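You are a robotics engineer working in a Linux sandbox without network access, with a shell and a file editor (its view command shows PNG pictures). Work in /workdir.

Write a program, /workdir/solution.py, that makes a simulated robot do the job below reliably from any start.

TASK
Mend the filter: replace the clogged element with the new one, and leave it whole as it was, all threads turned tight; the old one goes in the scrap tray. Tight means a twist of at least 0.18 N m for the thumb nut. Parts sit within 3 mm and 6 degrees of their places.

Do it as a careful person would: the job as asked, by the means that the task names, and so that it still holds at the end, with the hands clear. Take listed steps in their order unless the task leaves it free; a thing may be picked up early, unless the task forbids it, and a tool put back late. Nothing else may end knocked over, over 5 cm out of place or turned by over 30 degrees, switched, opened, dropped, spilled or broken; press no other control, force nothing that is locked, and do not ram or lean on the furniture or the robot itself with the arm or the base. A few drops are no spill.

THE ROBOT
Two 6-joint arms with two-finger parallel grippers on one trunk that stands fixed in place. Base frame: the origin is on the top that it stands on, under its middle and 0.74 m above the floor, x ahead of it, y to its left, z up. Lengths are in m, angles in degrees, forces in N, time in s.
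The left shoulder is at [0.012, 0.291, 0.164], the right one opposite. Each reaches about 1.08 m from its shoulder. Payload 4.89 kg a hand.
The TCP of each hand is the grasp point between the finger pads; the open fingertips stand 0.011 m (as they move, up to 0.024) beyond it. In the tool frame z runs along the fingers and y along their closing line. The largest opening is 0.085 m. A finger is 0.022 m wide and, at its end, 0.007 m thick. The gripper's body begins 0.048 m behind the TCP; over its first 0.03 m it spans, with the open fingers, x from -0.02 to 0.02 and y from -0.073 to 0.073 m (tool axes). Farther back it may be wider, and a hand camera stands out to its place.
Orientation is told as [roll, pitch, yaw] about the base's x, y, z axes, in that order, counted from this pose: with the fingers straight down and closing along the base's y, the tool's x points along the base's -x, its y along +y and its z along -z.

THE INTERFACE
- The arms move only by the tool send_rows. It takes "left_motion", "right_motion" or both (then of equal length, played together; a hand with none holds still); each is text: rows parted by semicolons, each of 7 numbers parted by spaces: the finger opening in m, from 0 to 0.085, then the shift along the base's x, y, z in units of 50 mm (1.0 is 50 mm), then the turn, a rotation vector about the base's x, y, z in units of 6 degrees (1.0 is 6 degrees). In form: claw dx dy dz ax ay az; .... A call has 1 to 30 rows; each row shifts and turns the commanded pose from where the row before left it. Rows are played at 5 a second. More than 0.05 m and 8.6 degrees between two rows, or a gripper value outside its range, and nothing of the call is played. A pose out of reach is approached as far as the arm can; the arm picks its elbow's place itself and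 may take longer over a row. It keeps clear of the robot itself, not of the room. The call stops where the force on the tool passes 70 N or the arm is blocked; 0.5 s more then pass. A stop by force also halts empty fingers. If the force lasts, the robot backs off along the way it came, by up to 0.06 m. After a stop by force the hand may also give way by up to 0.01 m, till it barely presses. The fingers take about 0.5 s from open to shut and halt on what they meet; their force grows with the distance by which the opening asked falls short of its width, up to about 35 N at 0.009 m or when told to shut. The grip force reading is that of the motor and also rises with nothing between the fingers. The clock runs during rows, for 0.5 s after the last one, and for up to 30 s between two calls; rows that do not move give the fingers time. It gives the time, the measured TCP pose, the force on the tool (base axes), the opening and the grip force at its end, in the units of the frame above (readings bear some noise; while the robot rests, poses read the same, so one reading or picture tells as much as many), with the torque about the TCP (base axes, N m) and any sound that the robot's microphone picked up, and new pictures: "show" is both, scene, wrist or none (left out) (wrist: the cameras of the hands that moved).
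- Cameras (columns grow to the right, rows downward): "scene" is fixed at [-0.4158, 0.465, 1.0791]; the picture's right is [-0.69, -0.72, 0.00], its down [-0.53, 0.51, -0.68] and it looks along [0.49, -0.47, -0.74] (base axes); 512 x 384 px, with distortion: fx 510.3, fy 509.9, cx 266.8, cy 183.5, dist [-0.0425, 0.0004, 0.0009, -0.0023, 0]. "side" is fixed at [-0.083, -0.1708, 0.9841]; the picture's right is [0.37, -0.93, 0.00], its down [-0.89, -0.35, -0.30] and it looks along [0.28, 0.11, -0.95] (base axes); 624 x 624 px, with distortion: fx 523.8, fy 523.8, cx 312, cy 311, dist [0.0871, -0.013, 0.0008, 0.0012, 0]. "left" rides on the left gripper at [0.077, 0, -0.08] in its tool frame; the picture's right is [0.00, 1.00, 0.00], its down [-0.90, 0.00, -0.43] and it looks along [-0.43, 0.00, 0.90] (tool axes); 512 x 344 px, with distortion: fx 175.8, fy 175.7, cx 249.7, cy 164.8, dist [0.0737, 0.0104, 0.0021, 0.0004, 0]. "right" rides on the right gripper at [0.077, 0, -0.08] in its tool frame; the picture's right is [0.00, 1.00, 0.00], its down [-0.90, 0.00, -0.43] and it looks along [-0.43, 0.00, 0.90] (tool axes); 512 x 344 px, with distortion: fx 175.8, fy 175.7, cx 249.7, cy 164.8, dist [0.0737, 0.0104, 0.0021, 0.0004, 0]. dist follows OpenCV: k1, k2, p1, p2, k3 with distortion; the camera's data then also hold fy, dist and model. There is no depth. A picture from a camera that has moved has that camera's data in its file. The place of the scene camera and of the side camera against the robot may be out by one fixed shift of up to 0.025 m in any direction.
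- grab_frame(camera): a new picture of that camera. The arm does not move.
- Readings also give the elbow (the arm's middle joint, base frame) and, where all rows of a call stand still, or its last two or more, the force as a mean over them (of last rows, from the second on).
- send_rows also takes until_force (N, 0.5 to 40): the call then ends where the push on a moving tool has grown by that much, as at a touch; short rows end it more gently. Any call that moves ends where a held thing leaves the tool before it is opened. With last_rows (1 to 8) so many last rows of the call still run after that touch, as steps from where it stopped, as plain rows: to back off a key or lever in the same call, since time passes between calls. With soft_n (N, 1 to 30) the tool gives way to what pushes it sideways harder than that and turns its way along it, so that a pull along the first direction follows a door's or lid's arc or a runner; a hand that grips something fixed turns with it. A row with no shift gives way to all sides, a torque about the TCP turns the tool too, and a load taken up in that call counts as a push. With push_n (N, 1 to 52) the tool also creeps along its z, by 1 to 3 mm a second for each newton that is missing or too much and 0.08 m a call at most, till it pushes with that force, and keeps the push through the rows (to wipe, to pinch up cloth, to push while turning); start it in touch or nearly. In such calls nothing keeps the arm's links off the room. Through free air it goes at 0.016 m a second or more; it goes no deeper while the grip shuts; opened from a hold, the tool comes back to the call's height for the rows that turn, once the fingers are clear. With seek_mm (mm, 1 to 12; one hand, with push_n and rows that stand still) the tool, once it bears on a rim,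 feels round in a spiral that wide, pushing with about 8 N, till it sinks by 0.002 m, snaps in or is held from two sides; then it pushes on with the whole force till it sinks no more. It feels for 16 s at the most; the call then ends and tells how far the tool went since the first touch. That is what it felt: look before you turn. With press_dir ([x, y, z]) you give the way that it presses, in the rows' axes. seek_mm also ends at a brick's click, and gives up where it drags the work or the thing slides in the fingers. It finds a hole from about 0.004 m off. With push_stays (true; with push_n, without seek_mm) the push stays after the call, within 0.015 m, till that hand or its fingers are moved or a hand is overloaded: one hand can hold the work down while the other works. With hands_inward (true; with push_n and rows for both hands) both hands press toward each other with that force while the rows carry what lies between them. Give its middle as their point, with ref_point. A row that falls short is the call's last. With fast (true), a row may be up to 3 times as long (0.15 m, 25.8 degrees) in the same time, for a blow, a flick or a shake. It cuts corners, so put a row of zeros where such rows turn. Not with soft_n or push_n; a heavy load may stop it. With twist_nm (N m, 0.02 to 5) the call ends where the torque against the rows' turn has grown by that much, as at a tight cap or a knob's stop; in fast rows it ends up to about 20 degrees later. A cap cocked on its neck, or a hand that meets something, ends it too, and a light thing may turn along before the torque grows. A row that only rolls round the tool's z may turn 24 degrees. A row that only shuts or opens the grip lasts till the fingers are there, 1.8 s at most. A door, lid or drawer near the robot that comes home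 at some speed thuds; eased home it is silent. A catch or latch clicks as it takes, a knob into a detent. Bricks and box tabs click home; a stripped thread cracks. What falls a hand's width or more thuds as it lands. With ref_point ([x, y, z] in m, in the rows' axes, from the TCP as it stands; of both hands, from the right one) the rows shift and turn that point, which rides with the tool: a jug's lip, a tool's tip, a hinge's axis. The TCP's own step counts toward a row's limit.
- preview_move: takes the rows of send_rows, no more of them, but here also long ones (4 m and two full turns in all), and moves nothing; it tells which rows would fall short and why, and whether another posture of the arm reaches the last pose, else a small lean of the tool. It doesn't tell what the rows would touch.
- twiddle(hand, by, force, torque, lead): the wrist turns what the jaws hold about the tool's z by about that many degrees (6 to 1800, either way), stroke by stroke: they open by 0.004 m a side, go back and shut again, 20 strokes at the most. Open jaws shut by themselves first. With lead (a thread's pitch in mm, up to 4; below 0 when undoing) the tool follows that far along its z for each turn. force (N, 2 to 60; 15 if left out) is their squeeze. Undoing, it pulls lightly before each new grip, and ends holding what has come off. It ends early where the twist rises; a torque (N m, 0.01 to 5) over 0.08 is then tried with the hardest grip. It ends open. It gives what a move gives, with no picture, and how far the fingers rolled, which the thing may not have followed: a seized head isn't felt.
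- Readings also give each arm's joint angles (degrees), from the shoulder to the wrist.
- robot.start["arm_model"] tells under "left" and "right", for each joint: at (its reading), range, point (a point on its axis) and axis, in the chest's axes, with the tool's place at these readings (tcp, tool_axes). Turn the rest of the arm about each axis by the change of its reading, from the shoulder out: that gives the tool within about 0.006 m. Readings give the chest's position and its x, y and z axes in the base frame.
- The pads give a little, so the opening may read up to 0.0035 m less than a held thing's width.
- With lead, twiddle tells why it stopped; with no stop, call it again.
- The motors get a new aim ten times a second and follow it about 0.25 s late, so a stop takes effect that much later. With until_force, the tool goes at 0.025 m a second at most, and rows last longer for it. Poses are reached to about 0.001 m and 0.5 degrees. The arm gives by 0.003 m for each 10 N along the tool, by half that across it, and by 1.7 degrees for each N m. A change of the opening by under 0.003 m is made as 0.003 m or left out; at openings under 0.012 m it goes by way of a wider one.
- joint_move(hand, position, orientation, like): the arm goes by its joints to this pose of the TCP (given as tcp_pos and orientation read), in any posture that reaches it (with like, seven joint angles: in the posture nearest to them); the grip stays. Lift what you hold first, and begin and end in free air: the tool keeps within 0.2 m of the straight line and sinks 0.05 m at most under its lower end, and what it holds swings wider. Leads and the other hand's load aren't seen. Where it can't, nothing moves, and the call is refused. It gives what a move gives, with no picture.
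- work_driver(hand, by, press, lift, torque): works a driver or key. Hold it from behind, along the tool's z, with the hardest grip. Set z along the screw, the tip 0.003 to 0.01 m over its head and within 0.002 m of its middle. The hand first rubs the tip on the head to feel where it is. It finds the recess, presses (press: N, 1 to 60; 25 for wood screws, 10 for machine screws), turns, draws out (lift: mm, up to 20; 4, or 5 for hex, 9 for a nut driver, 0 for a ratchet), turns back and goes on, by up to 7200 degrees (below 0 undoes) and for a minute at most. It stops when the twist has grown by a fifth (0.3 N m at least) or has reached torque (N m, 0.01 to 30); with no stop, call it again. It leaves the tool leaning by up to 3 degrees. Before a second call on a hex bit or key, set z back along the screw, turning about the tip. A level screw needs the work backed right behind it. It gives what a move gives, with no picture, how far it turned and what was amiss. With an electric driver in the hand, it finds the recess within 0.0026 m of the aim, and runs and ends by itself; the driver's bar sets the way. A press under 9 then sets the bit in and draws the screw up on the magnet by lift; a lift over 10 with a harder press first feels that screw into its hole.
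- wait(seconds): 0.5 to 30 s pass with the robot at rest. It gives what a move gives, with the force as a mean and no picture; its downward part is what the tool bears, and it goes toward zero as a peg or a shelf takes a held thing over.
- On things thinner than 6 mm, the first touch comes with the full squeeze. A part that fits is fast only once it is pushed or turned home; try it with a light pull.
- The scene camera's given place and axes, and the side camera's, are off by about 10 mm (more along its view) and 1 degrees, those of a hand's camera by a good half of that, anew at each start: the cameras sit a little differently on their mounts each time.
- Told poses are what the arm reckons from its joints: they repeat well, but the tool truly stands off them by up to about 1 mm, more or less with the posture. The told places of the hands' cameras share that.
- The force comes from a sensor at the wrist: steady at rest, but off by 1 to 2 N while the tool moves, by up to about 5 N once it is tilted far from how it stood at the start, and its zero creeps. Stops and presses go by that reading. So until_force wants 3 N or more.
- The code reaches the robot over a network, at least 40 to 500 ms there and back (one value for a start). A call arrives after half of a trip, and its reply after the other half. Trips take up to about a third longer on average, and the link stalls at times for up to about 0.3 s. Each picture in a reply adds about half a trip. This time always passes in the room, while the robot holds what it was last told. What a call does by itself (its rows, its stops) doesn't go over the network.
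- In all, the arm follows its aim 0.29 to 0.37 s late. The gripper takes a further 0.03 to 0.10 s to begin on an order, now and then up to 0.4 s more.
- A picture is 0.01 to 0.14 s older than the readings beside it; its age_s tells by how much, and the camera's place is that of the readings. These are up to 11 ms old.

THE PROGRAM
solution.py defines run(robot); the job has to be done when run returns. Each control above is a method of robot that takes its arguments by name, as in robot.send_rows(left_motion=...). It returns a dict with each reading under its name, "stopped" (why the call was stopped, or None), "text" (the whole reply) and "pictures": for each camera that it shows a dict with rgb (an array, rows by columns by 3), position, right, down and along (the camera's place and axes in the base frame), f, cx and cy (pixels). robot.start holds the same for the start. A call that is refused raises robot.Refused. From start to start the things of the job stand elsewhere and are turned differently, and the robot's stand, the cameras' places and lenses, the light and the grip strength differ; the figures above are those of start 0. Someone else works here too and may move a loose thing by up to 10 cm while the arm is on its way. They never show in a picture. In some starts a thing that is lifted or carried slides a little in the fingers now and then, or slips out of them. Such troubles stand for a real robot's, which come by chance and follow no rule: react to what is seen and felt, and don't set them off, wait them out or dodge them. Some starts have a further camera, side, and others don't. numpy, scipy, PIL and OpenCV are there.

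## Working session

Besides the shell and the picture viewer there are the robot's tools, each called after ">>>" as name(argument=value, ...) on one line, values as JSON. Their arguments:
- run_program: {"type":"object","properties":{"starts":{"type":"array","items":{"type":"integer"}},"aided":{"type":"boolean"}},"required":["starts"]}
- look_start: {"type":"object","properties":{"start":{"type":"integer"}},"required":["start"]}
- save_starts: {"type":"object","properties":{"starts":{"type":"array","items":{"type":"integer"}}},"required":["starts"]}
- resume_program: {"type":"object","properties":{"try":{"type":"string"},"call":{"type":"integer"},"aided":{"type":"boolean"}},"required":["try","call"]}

Start 0 reads:
t: 0.0
left_tcp_pos: [0.457, 0.1284, 0.321]
left_orientation: [0.0, 0.0, 0.0]
left_wrist_force: [0.0, 0.0, 0.0]
left_torque: [0.0, 0.0, 0.0]
left_opening: 0.0852
left_gripper_force: 0.1
left_joint angles: [20.5, -2.3, 0.0, 96.1, 93.7, 90.0, 20.5]
left_elbow: [0.042, 0.4189, 0.5889]
right_tcp_pos: [0.4899, -0.2735, 0.3249]
right_orientation: [0.0, 0.0, 0.0]
right_wrist_force: [0.0, 0.0, 0.0]
right_torque: [0.0, 0.0, 0.0]
right_opening: 0.0852
right_gripper_force: 0.1
right_joint angles: [1.7, -7.8, 0.0, 100.5, 92.7, 90.0, 1.7]
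right_elbow: [0.002, -0.415, 0.5851]
chest position: [-0.0001, 0.0001, 0.1639]
chest axes: [[1.0, 0.0, 0.0], [0.0, 1.0, 0.0], [0.0, 0.0, 1.0]]
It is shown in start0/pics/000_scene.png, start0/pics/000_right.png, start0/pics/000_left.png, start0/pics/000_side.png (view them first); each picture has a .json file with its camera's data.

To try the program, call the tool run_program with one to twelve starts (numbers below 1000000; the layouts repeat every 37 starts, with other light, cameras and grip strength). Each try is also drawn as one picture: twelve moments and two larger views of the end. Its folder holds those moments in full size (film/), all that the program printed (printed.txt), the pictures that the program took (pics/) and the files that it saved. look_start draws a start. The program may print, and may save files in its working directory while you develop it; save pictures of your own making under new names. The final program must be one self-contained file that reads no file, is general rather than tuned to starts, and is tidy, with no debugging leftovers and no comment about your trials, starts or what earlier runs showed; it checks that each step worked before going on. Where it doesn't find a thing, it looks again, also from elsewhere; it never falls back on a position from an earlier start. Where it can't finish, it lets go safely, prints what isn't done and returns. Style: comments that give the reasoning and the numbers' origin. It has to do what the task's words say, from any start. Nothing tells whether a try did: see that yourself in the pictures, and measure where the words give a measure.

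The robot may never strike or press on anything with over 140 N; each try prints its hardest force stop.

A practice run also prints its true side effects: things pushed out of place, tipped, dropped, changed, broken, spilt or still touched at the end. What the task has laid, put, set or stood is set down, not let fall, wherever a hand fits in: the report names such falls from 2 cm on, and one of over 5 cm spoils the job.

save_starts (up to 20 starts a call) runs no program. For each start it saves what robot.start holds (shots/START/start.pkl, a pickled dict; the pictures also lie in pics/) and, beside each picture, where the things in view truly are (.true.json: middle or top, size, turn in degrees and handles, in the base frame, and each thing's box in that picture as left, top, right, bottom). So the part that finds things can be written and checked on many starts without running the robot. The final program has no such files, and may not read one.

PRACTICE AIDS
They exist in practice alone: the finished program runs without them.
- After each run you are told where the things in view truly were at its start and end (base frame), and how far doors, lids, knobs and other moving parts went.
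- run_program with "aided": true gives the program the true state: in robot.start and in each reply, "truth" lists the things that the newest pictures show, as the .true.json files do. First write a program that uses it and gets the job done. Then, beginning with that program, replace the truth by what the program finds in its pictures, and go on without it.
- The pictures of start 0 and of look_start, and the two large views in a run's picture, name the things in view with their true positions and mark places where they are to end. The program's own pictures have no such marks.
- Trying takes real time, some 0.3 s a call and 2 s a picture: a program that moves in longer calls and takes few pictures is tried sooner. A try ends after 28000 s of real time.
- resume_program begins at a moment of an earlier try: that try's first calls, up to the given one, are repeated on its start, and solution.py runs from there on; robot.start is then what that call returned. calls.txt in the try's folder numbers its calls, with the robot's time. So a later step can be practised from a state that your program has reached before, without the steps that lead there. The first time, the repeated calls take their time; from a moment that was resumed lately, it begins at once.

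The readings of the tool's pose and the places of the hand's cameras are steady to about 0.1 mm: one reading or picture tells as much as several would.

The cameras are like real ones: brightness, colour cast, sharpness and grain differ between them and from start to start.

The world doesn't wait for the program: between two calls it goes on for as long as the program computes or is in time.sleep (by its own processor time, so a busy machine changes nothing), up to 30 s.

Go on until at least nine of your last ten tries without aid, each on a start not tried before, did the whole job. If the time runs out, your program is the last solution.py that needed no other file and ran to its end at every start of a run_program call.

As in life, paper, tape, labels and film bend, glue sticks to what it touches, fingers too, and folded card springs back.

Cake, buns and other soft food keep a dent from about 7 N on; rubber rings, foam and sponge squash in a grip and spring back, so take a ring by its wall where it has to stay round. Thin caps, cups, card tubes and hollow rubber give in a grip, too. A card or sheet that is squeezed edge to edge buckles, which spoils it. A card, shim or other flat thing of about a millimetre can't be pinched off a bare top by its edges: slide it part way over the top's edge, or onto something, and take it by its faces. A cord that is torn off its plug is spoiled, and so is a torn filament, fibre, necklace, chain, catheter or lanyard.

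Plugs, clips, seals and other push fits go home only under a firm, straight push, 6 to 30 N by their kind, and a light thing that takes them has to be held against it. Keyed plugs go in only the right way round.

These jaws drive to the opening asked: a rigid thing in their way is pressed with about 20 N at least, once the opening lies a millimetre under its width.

```bash
cd /workdir; ls -laR . | head -50; cat start0/pics/*.json; nproc; python3 -V; pip list 2>/dev/null
```

```text
.:
total 16
drwxr-xr-x  4 agent agent 4096 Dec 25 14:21 .
drwxr-xr-x 22 root  root  4096 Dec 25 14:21 ..
drwxr-xr-x  2 agent agent 4096 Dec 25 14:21 pics
drwxr-xr-x  3 agent agent 4096 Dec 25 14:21 start0

./pics:
total 8
drwxr-xr-x 2 agent agent 4096 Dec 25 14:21 .
drwxr-xr-x 4 agent agent 4096 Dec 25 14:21 ..

./start0:
total 12
drwxr-xr-x 3 agent agent 4096 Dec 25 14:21 .
drwxr-xr-x 4 agent agent 4096 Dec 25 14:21 ..
drwxr-xr-x 2 agent agent 4096 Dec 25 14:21 pics

./start0/pics:
total 1244
drwxr-xr-x 2 agent agent   4096 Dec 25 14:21 .
drwxr-xr-x 3 agent agent   4096 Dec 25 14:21 ..
-rw-r--r-- 1 agent agent    272 Jan  1  1970 000_left.json
-rw-r--r-- 1 agent agent 203521 Jan  1  1970 000_left.png
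-rw-r--r-- 1 agent agent    267 Jan  1  1970 000_right.json
-rw-r--r-- 1 agent agent 196565 Jan  1  1970 000_right.png
-rw-r--r-- 1 agent agent    276 Jan  1  1970 000_scene.json
-rw-r--r-- 1 agent agent 277850 Jan  1  1970 000_scene.png
-rw-r--r-- 1 agent agent    271 Jan  1  1970 000_side.json
-rw-r--r-- 1 agent agent 567390 Jan  1  1970 000_side.png
{"position": [0.3793, 0.1282, 0.4008], "right": [0.0008, 1.0, 0.0014], "down": [0.9028, -0.0012, 0.4303], "along": [0.4303, 0.0008, -0.9028], "f": 175.8, "cx": 249.7, "cy": 164.8, "fy": 175.7, "dist": [0.0737, 0.0104, 0.0021, 0.0004, 0], "model": "radial", "age_s": 0.022}{"position": [0.4129, -0.2735, 0.405], "right": [0.0005, 1.0, 0.0006], "down": [0.9029, -0.0008, 0.43], "along": [0.43, 0.0004, -0.9029], "f": 175.8, "cx": 249.7, "cy": 164.8, "fy": 175.7, "dist": [0.0737, 0.0104, 0.0021, 0.0004, 0], "model": "radial", "age_s": 0.04}{"position": [-0.4158, 0.465, 1.0791], "right": [-0.689, -0.7248, 0.0], "down": [-0.5345, 0.508, -0.6755], "along": [0.4896, -0.4654, -0.7374], "f": 510.3, "cx": 266.8, "cy": 183.5, "fy": 509.9, "dist": [-0.0425, 0.0004, 0.0009, -0.0023, 0], "model": "radial", "age_s": 0.073}{"position": [-0.083, -0.1708, 0.9841], "right": [0.37, -0.929, 0.0], "down": [-0.8862, -0.353, -0.3001], "along": [0.2788, 0.111, -0.9539], "f": 523.8, "cx": 312.0, "cy": 311.0, "fy": 523.8, "dist": [0.0871, -0.013, 0.0008, 0.0012, 0], "model": "radial", "age_s": 0.061}2
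Python 3.13.15
```

View /workdir/start0/pics/000_scene.png

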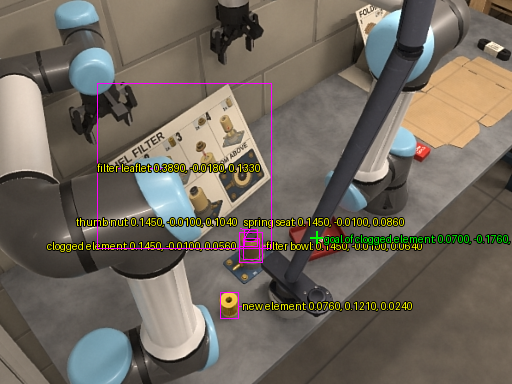

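View /workdir/start0/pics/000_side.png

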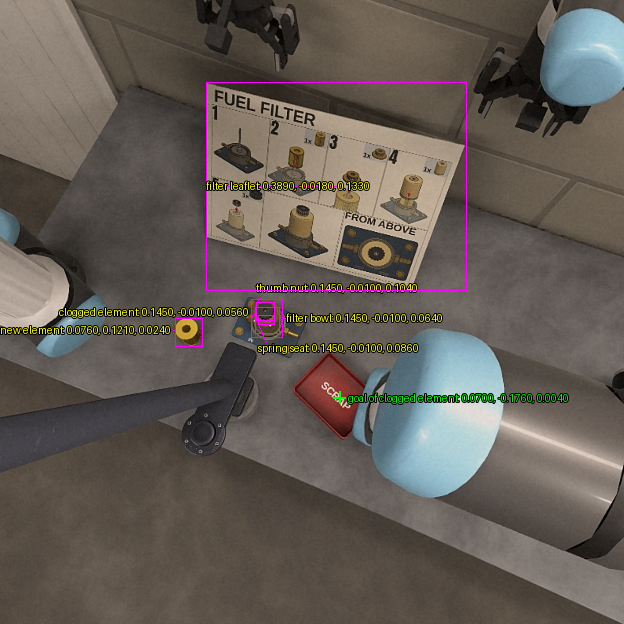

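View /workdir/start0/pics/000_left.png

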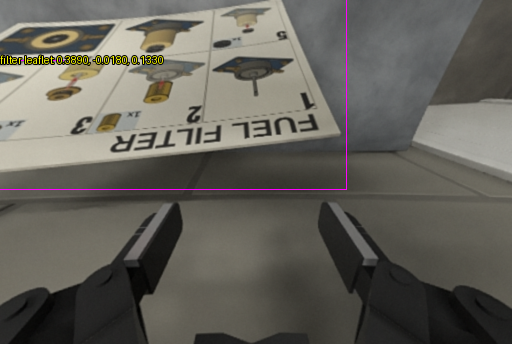

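View /workdir/start0/pics/000_right.png

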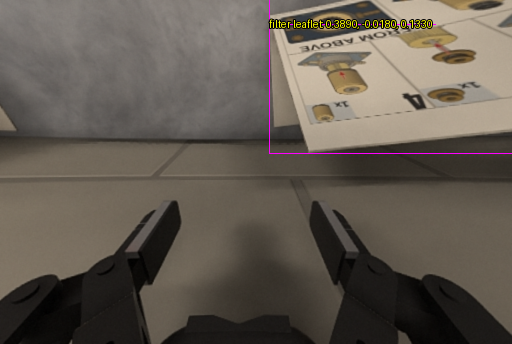

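>>> save_starts(starts=[0,1,2,3,4,5,6,7,8,9,10,11,12,13,14,15,16,17,18,19])

```text
shots/0: start.pkl, pics/000_scene.true.json, pics/000_right.true.json, pics/000_left.true.json, pics/000_side.true.json
shots/1: start.pkl, pics/000_scene.true.json, pics/000_right.true.json, pics/000_left.true.json, pics/000_side.true.json
shots/2: start.pkl, pics/000_scene.true.json, pics/000_right.true.json, pics/000_left.true.json, pics/000_side.true.json
shots/3: start.pkl, pics/000_scene.true.json, pics/000_right.true.json, pics/000_left.true.json, pics/000_side.true.json
shots/4: start.pkl, pics/000_scene.true.json, pics/000_right.true.json, pics/000_left.true.json, pics/000_side.true.json
shots/5: start.pkl, pics/000_scene.true.json, pics/000_right.true.json, pics/000_left.true.json, pics/000_side.true.json
shots/6: start.pkl, pics/000_scene.true.json, pics/000_right.true.json, pics/000_left.true.json, pics/000_side.true.json
shots/7: start.pkl, pics/000_scene.true.json, pics/000_right.true.json, pics/000_left.true.json, pics/000_side.true.json
shots/8: start.pkl, pics/000_scene.true.json, pics/000_right.true.json, pics/000_left.true.json, pics/000_side.true.json
shots/9: start.pkl, pics/000_scene.true.json, pics/000_right.true.json, pics/000_left.true.json, pics/000_side.true.json
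shots/10: start.pkl, pics/000_scene.true.json, pics/000_right.true.json, pics/000_left.true.json, pics/000_side.true.json
shots/11: start.pkl, pics/000_scene.true.json, pics/000_right.true.json, pics/000_left.true.json, pics/000_side.true.json
shots/12: start.pkl, pics/000_scene.true.json, pics/000_right.true.json, pics/000_left.true.json, pics/000_side.true.json
shots/13: start.pkl, pics/000_scene.true.json, pics/000_right.true.json, pics/000_left.true.json, pics/000_side.true.json
shots/14: start.pkl, pics/000_scene.true.json, pics/000_right.true.json, pics/000_left.true.json, pics/000_side.true.json
shots/15: start.pkl, pics/000_scene.true.json, pics/000_right.true.json, pics/000_left.true.json, pics/000_side.true.json
shots/16: start.pkl, pics/000_scene.true.json, pics/000_right.true.json, pics/000_left.true.json, pics/000_side.true.json
shots/17: start.pkl, pics/000_scene.true.json, pics/000_right.true.json, pics/000_left.true.json, pics/000_side.true.json
shots/18: start.pkl, pics/000_scene.true.json, pics/000_right.true.json, pics/000_left.true.json, pics/000_side.true.json
shots/19: start.pkl, pics/000_scene.true.json, pics/000_right.true.json, pics/000_left.true.json, pics/000_side.true.json
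```

```bash
cd /workdir; ls -R shots | head -40; ls pics | head; python3 -c "import numpy, scipy, cv2, PIL; print(numpy.__version__, scipy.__version__, cv2.__version__, PIL.__version__)"; python3 -c "import matplotlib"
```

```text
shots:
0
1
10
11
12
13
14
15
16
17
18
19
2
3
4
5
6
7
8
9

shots/0:
pics
start.pkl

shots/0/pics:
000_left.json
000_left.png
000_left.true.json
000_right.json
000_right.png
000_right.true.json
000_scene.json
000_scene.png
000_scene.true.json
000_side.json
000_side.png
000_side.true.json

2.3.5 1.16.1 4.12.0 12.3.0Traceback (most recent call last):
  File "<string>", line 1, in <module>
    import matplotlib
ModuleNotFoundError: No module named 'matplotlib'
```

```bash
cd /workdir; cat shots/0/pics/000_side.true.json; echo; python3 -c "
import pickle
d=pickle.load(open('shots/0/start.pkl','rb'))
for k,v in d.items():
    if k=='pictures':
        for c,p in v.items(): print(c,{a:(b if a!='rgb' else (b.shape,b.dtype)) for a,b in p.items()})
    else: print(repr(k),repr(v))
"
```

```text
{"time_s": 0.0, "things": [{"name": "new element", "centre": [0.076, 0.121, 0.024], "size": [0.04, 0.04, 0.048], "yaw": -176.0, "tilt": 0, "foot_top_z": [0.0, 0.048], "box": [175, 318, 202, 346]}, {"name": "spring seat", "centre": [0.145, -0.01, 0.086], "size": [0.03, 0.03, 0.012], "yaw": -90.0, "tilt": 0, "foot_top_z": [0.08, 0.092], "box": [258, 315, 274, 324]}, {"name": "filter bowl", "centre": [0.145, -0.01, 0.064], "size": [0.053, 0.053, 0.064], "yaw": -90.0, "tilt": 0, "foot_top_z": [0.032, 0.097], "box": [251, 299, 282, 337]}, {"name": "thumb nut", "centre": [0.145, -0.01, 0.104], "size": [0.03, 0.03, 0.015], "yaw": -90.0, "tilt": 0, "foot_top_z": [0.096, 0.111], "box": [256, 302, 274, 320]}, {"name": "clogged element", "centre": [0.145, -0.01, 0.056], "size":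 [0.04, 0.04, 0.048], "yaw": -90.0, "tilt": 0, "foot_top_z": [0.032, 0.08], "box": [255, 307, 279, 333]}, {"name": "scrap tray", "top": [0.07, -0.176, 0.004], "size": [0.118, 0.088], "yaw": -112.0}, {"name": "filter leaflet", "centre": [0.389, -0.018, 0.133], "size": [0.42, 0.193, 0.265], "yaw": -84.0, "tilt": 0, "foot_top_z": [0.0, 0.265], "box": [206, 82, 466, 290]}]}
'stopped' None
'text' 't: 0.0\nleft_tcp_pos: [0.457, 0.1284, 0.321]\nleft_orientation: [0.0, 0.0, 0.0]\nleft_wrist_force: [0.0, 0.0, 0.0]\nleft_torque: [0.0, 0.0, 0.0]\nleft_opening: 0.0852\nleft_gripper_force: 0.1\nleft_joint angles: [20.5, -2.3, 0.0, 96.1, 93.7, 90.0, 20.5]\nleft_elbow: [0.042, 0.4189, 0.5889]\nright_tcp_pos: [0.4899, -0.2735, 0.3249]\nright_orientation: [0.0, 0.0, 0.0]\nright_wrist_force: [0.0, 0.0, 0.0]\nright_torque: [0.0, 0.0, 0.0]\nright_opening: 0.0852\nright_gripper_force: 0.1\nright_joint angles: [1.7, -7.8, 0.0, 100.5, 92.7, 90.0, 1.7]\nright_elbow: [0.002, -0.415, 0.5851]\nchest position: [-0.0001, 0.0001, 0.1639]\nchest axes: [[1.0, 0.0, 0.0], [0.0, 1.0, 0.0], [0.0, 0.0, 1.0]]'
't' 0.0
'left_tcp_pos' [0.457, 0.1284, 0.321]
'left_orientation' [0.0, 0.0, 0.0]
'left_wrist_force' [0.0, 0.0, 0.0]
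'left_torque' [0.0, 0.0, 0.0]
'left_opening' 0.0852
'left_gripper_force' 0.1
'left_joint angles' [20.5, -2.3, 0.0, 96.1, 93.7, 90.0, 20.5]
'left_elbow' [0.042, 0.4189, 0.5889]
'right_tcp_pos' [0.4899, -0.2735, 0.3249]
'right_orientation' [0.0, 0.0, 0.0]
'right_wrist_force' [0.0, 0.0, 0.0]
'right_torque' [0.0, 0.0, 0.0]
'right_opening' 0.0852
'right_gripper_force' 0.1
'right_joint angles' [1.7, -7.8, 0.0, 100.5, 92.7, 90.0, 1.7]
'right_elbow' [0.002, -0.415, 0.5851]
'chest position' [-0.0001, 0.0001, 0.1639]
'chest axes' [[1.0, 0.0, 0.0], [0.0, 1.0, 0.0], [0.0, 0.0, 1.0]]
scene {'position': array([-0.4158,  0.465 ,  1.0791]), 'right': array([-0.689 , -0.7248,  0.    ]), 'down': array([-0.5345,  0.508 , -0.6755]), 'along': array([ 0.4896, -0.4654, -0.7374]), 'f': 510.3, 'cx': 266.8, 'cy': 183.5, 'fy': 509.9, 'dist': array([-0.0425,  0.0004,  0.0009, -0.0023,  0.    ]), 'model': 'radial', 'age_s': 0.073, 'rgb': ((384, 512, 3), dtype('uint8'))}
right {'position': array([ 0.4129, -0.2735,  0.405 ]), 'right': array([5.e-04, 1.e+00, 6.e-04]), 'down': array([ 9.029e-01, -8.000e-04,  4.300e-01]), 'along': array([ 4.300e-01,  4.000e-04, -9.029e-01]), 'f': 175.8, 'cx': 249.7, 'cy': 164.8, 'fy': 175.7, 'dist': array([0.0737, 0.0104, 0.0021, 0.0004, 0.    ]), 'model': 'radial', 'age_s': 0.04, 'rgb': ((344, 512, 3), dtype('uint8'))}
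left {'position': array([0.3793, 0.1282, 0.4008]), 'right': array([8.0e-04, 1.0e+00, 1.4e-03]), 'down': array([ 0.9028, -0.0012,  0.4303]), 'along': array([ 4.303e-01,  8.000e-04, -9.028e-01]), 'f': 175.8, 'cx': 249.7, 'cy': 164.8, 'fy': 175.7, 'dist': array([0.0737, 0.0104, 0.0021, 0.0004, 0.    ]), 'model': 'radial', 'age_s': 0.022, 'rgb': ((344, 512, 3), dtype('uint8'))}
side {'position': array([-0.083 , -0.1708,  0.9841]), 'right': array([ 0.37 , -0.929,  0.   ]), 'down': array([-0.8862, -0.353 , -0.3001]), 'along': array([ 0.2788,  0.111 , -0.9539]), 'f': 523.8, 'cx': 312.0, 'cy': 311.0, 'fy': 523.8, 'dist': array([ 0.0871, -0.013 ,  0.0008,  0.0012,  0.    ]), 'model': 'radial', 'age_s': 0.061, 'rgb': ((624, 624, 3), dtype('uint8'))}
'arm_model' {'left': {'at': [20.55, -2.3, 0.0, 96.07, 93.74, 90.04, 20.53], 'range': [[-170.0, 170.0], [-95.0, 112.0], [0.0, 0.0], [2.0, 164.0], [-66.0, 273.0], [-170.0, 170.0], [-175.0, 175.0]], 'point': [[0.06, 0.42, 0.0], [0.0116, 0.2908, 0.0], [0.0116, 0.2908, 0.0], [0.0415, 0.4194, 0.4247], [0.4078, 0.2822, 0.399], [0.3632, 0.1632, 0.399], [0.4569, 0.1282, 0.2989]], 'axis': [[0.0, 0.0, -1.0], [0.351, 0.9364, 0.0], [0.0, 0.0, 0.0], [0.351, 0.9364, 0.0], [-0.351, -0.9364, 0.0], [0.9364, -0.351, -0.0004], [0.0001, -0.0007, 1.0]], 'slides': [False, False, False, False, False, False, False], 'tcp': [0.4568, 0.1283, 0.1569], 'tool_axes': [[-1.0, 0.0004, 0.0001], [0.0004, 1.0, 0.0007], [-0.0001, 0.0007, -1.0]]}, 'right': {'at': [1.66, -7.78, 0.0, 100.47, 92.67, 90.0, 1.66], 'range': [[-170.0, 170.0], [-95.0, 112.0], [0.0, 0.0], [2.0, 164.0], [-66.0, 273.0], [-170.0, 170.0], [-175.0, 175.0]], 'point': [[0.06, -0.42, 0.0], [0.056, -0.2821, 0.0], [0.056, -0.2821, 0.0], [0.0023, -0.4147, 0.4211], [0.3937, -0.4033, 0.4028], [0.39, -0.2764, 0.4028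], [0.4899, -0.2735, 0.3027]], 'axis': [[0.0, 0.0, 1.0], [-0.0289, 0.9996, 0.0], [0.0, 0.0, 0.0], [-0.0289, 0.9996, 0.0], [0.0289, -0.9996, 0.0], [-0.9996, -0.0289, 0.0003], [-0.0003, -0.0001, -1.0]], 'slides': [False, False, False, False, False, False, False], 'tcp': [0.4899, -0.2735, 0.1607], 'tool_axes': [[-1.0, 0.0001, 0.0003], [0.0001, 1.0, -0.0001], [-0.0003, -0.0001, -1.0]]}}
```

>>> save_starts(starts=[20,21,22,23,24,25,26,27,28,29,30,31,32,33,34,35,36])

```text
shots/20: start.pkl, pics/000_scene.true.json, pics/000_right.true.json, pics/000_left.true.json, pics/000_side.true.json
shots/21: start.pkl, pics/000_scene.true.json, pics/000_right.true.json, pics/000_left.true.json, pics/000_side.true.json
shots/22: start.pkl, pics/000_scene.true.json, pics/000_right.true.json, pics/000_left.true.json, pics/000_side.true.json
shots/23: start.pkl, pics/000_scene.true.json, pics/000_right.true.json, pics/000_left.true.json, pics/000_side.true.json
shots/24: start.pkl, pics/000_scene.true.json, pics/000_right.true.json, pics/000_left.true.json, pics/000_side.true.json
shots/25: start.pkl, pics/000_scene.true.json, pics/000_right.true.json, pics/000_left.true.json, pics/000_side.true.json
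shots/26: start.pkl, pics/000_scene.true.json, pics/000_right.true.json, pics/000_left.true.json, pics/000_side.true.json
shots/27: start.pkl, pics/000_scene.true.json, pics/000_right.true.json, pics/000_left.true.json, pics/000_side.true.json
shots/28: start.pkl, pics/000_scene.true.json, pics/000_right.true.json, pics/000_left.true.json, pics/000_side.true.json
shots/29: start.pkl, pics/000_scene.true.json, pics/000_right.true.json, pics/000_left.true.json, pics/000_side.true.json
shots/30: start.pkl, pics/000_scene.true.json, pics/000_right.true.json, pics/000_left.true.json, pics/000_side.true.json
shots/31: start.pkl, pics/000_scene.true.json, pics/000_right.true.json, pics/000_left.true.json, pics/000_side.true.json
shots/32: start.pkl, pics/000_scene.true.json, pics/000_right.true.json, pics/000_left.true.json, pics/000_side.true.json
shots/33: start.pkl, pics/000_scene.true.json, pics/000_right.true.json, pics/000_left.true.json, pics/000_side.true.json
shots/34: start.pkl, pics/000_scene.true.json, pics/000_right.true.json, pics/000_left.true.json, pics/000_side.true.json
shots/35: start.pkl, pics/000_scene.true.json, pics/000_right.true.json, pics/000_left.true.json, pics/000_side.true.json
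shots/36: start.pkl, pics/000_scene.true.json, pics/000_right.true.json, pics/000_left.true.json, pics/000_side.true.json
```

```bash
cd /workdir; mkdir -p v; cat > tab.py <<'E'
import pickle, json, glob, numpy as np
for s in range(37):
    d=pickle.load(open(f'shots/{s}/start.pkl','rb'))
    th={}
    for f in glob.glob(f'shots/{s}/pics/*.true.json'):
        for t in json.load(open(f))['things']: th[t['name']]=t
    print(s, list(d['pictures']), 'L',d['left_tcp_pos'],'R',d['right_tcp_pos'], d['left_orientation'],d['right_orientation'], 'base', d['arm_model']['left']['point'][0], d['arm_model']['right']['point'][0], d['chest position'])
    for n,t in th.items():
        print('    ',n,t.get('centre',t.get('top')),t['size'],t['yaw'],t.get('foot_top_z'))
E
python3 tab.py | head -150
```

```text
0 ['scene', 'right', 'left', 'side'] L [0.457, 0.1284, 0.321] R [0.4899, -0.2735, 0.3249] [0.0, 0.0, 0.0] [0.0, 0.0, 0.0] base [0.06, 0.42, 0.0] [0.06, -0.42, 0.0] [-0.0001, 0.0001, 0.1639]
     new element [0.076, 0.121, 0.024] [0.04, 0.04, 0.048] -176.0 [0.0, 0.048]
     spring seat [0.145, -0.01, 0.086] [0.03, 0.03, 0.012] -90.0 [0.08, 0.092]
     filter bowl [0.145, -0.01, 0.064] [0.053, 0.053, 0.064] -90.0 [0.032, 0.097]
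     thumb nut [0.145, -0.01, 0.104] [0.03, 0.03, 0.015] -90.0 [0.096, 0.111]
     clogged element [0.145, -0.01, 0.056] [0.04, 0.04, 0.048] -90.0 [0.032, 0.08]
     scrap tray [0.07, -0.176, 0.004] [0.118, 0.088] -112.0 None
     filter leaflet [0.389, -0.018, 0.133] [0.42, 0.193, 0.265] -84.0 [0.0, 0.265]
1 ['scene', 'right', 'left', 'side'] L [0.386, 0.2764, 0.3664] R [0.3834, -0.2822, 0.3667] [0.0, 0.0, 0.0] [0.0, 0.0, 0.0] base [0.06, 0.42, 0.0] [0.06, -0.42, 0.0] [-0.0, 0.0, 0.164]
     new element [0.055, 0.171, 0.024] [0.04, 0.04, 0.048] -44.0 [0.0, 0.048]
     spring seat [0.095, 0.04, 0.086] [0.03, 0.03, 0.012] -90.0 [0.08, 0.092]
     filter bowl [0.095, 0.04, 0.064] [0.053, 0.053, 0.064] -88.0 [0.032, 0.097]
     thumb nut [0.095, 0.04, 0.104] [0.03, 0.03, 0.015] -88.0 [0.096, 0.111]
     clogged element [0.095, 0.04, 0.056] [0.04, 0.04, 0.048] -90.0 [0.032, 0.08]
     scrap tray [0.195, -0.222, 0.013] [0.13, 0.1, 0.026] -92.0 [0.0, 0.026]Traceback (most recent call last):
  File "/workdir/tab.py", line 9, in <module>
    print('    ',n,t.get('centre',t.get('top')),t['size'],t['yaw'],t.get('foot_top_z'))
                                                ~^^^^^^^^
KeyError: 'size'
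```

```bash
cd /workdir; python3 -c "
import pickle,cv2,numpy as np
d=pickle.load(open('shots/0/start.pkl','rb'))
im=d['pictures']['side']['rgb'][:,:,::-1]
cv2.imwrite('v/a.png',cv2.resize(im[70:300,195:475],None,fx=4.5,fy=4.5,interpolation=cv2.INTER_CUBIC))
cv2.imwrite('v/b.png',cv2.resize(im[270:470,150:400],None,fx=5,fy=5,interpolation=cv2.INTER_CUBIC))
im=d['pictures']['scene']['rgb'][:,:,::-1]
cv2.imwrite('v/c.png',cv2.resize(im[190:340,180:380],None,fx=6,fy=6,interpolation=cv2.INTER_CUBIC))
"
```

```text
(no output)
```

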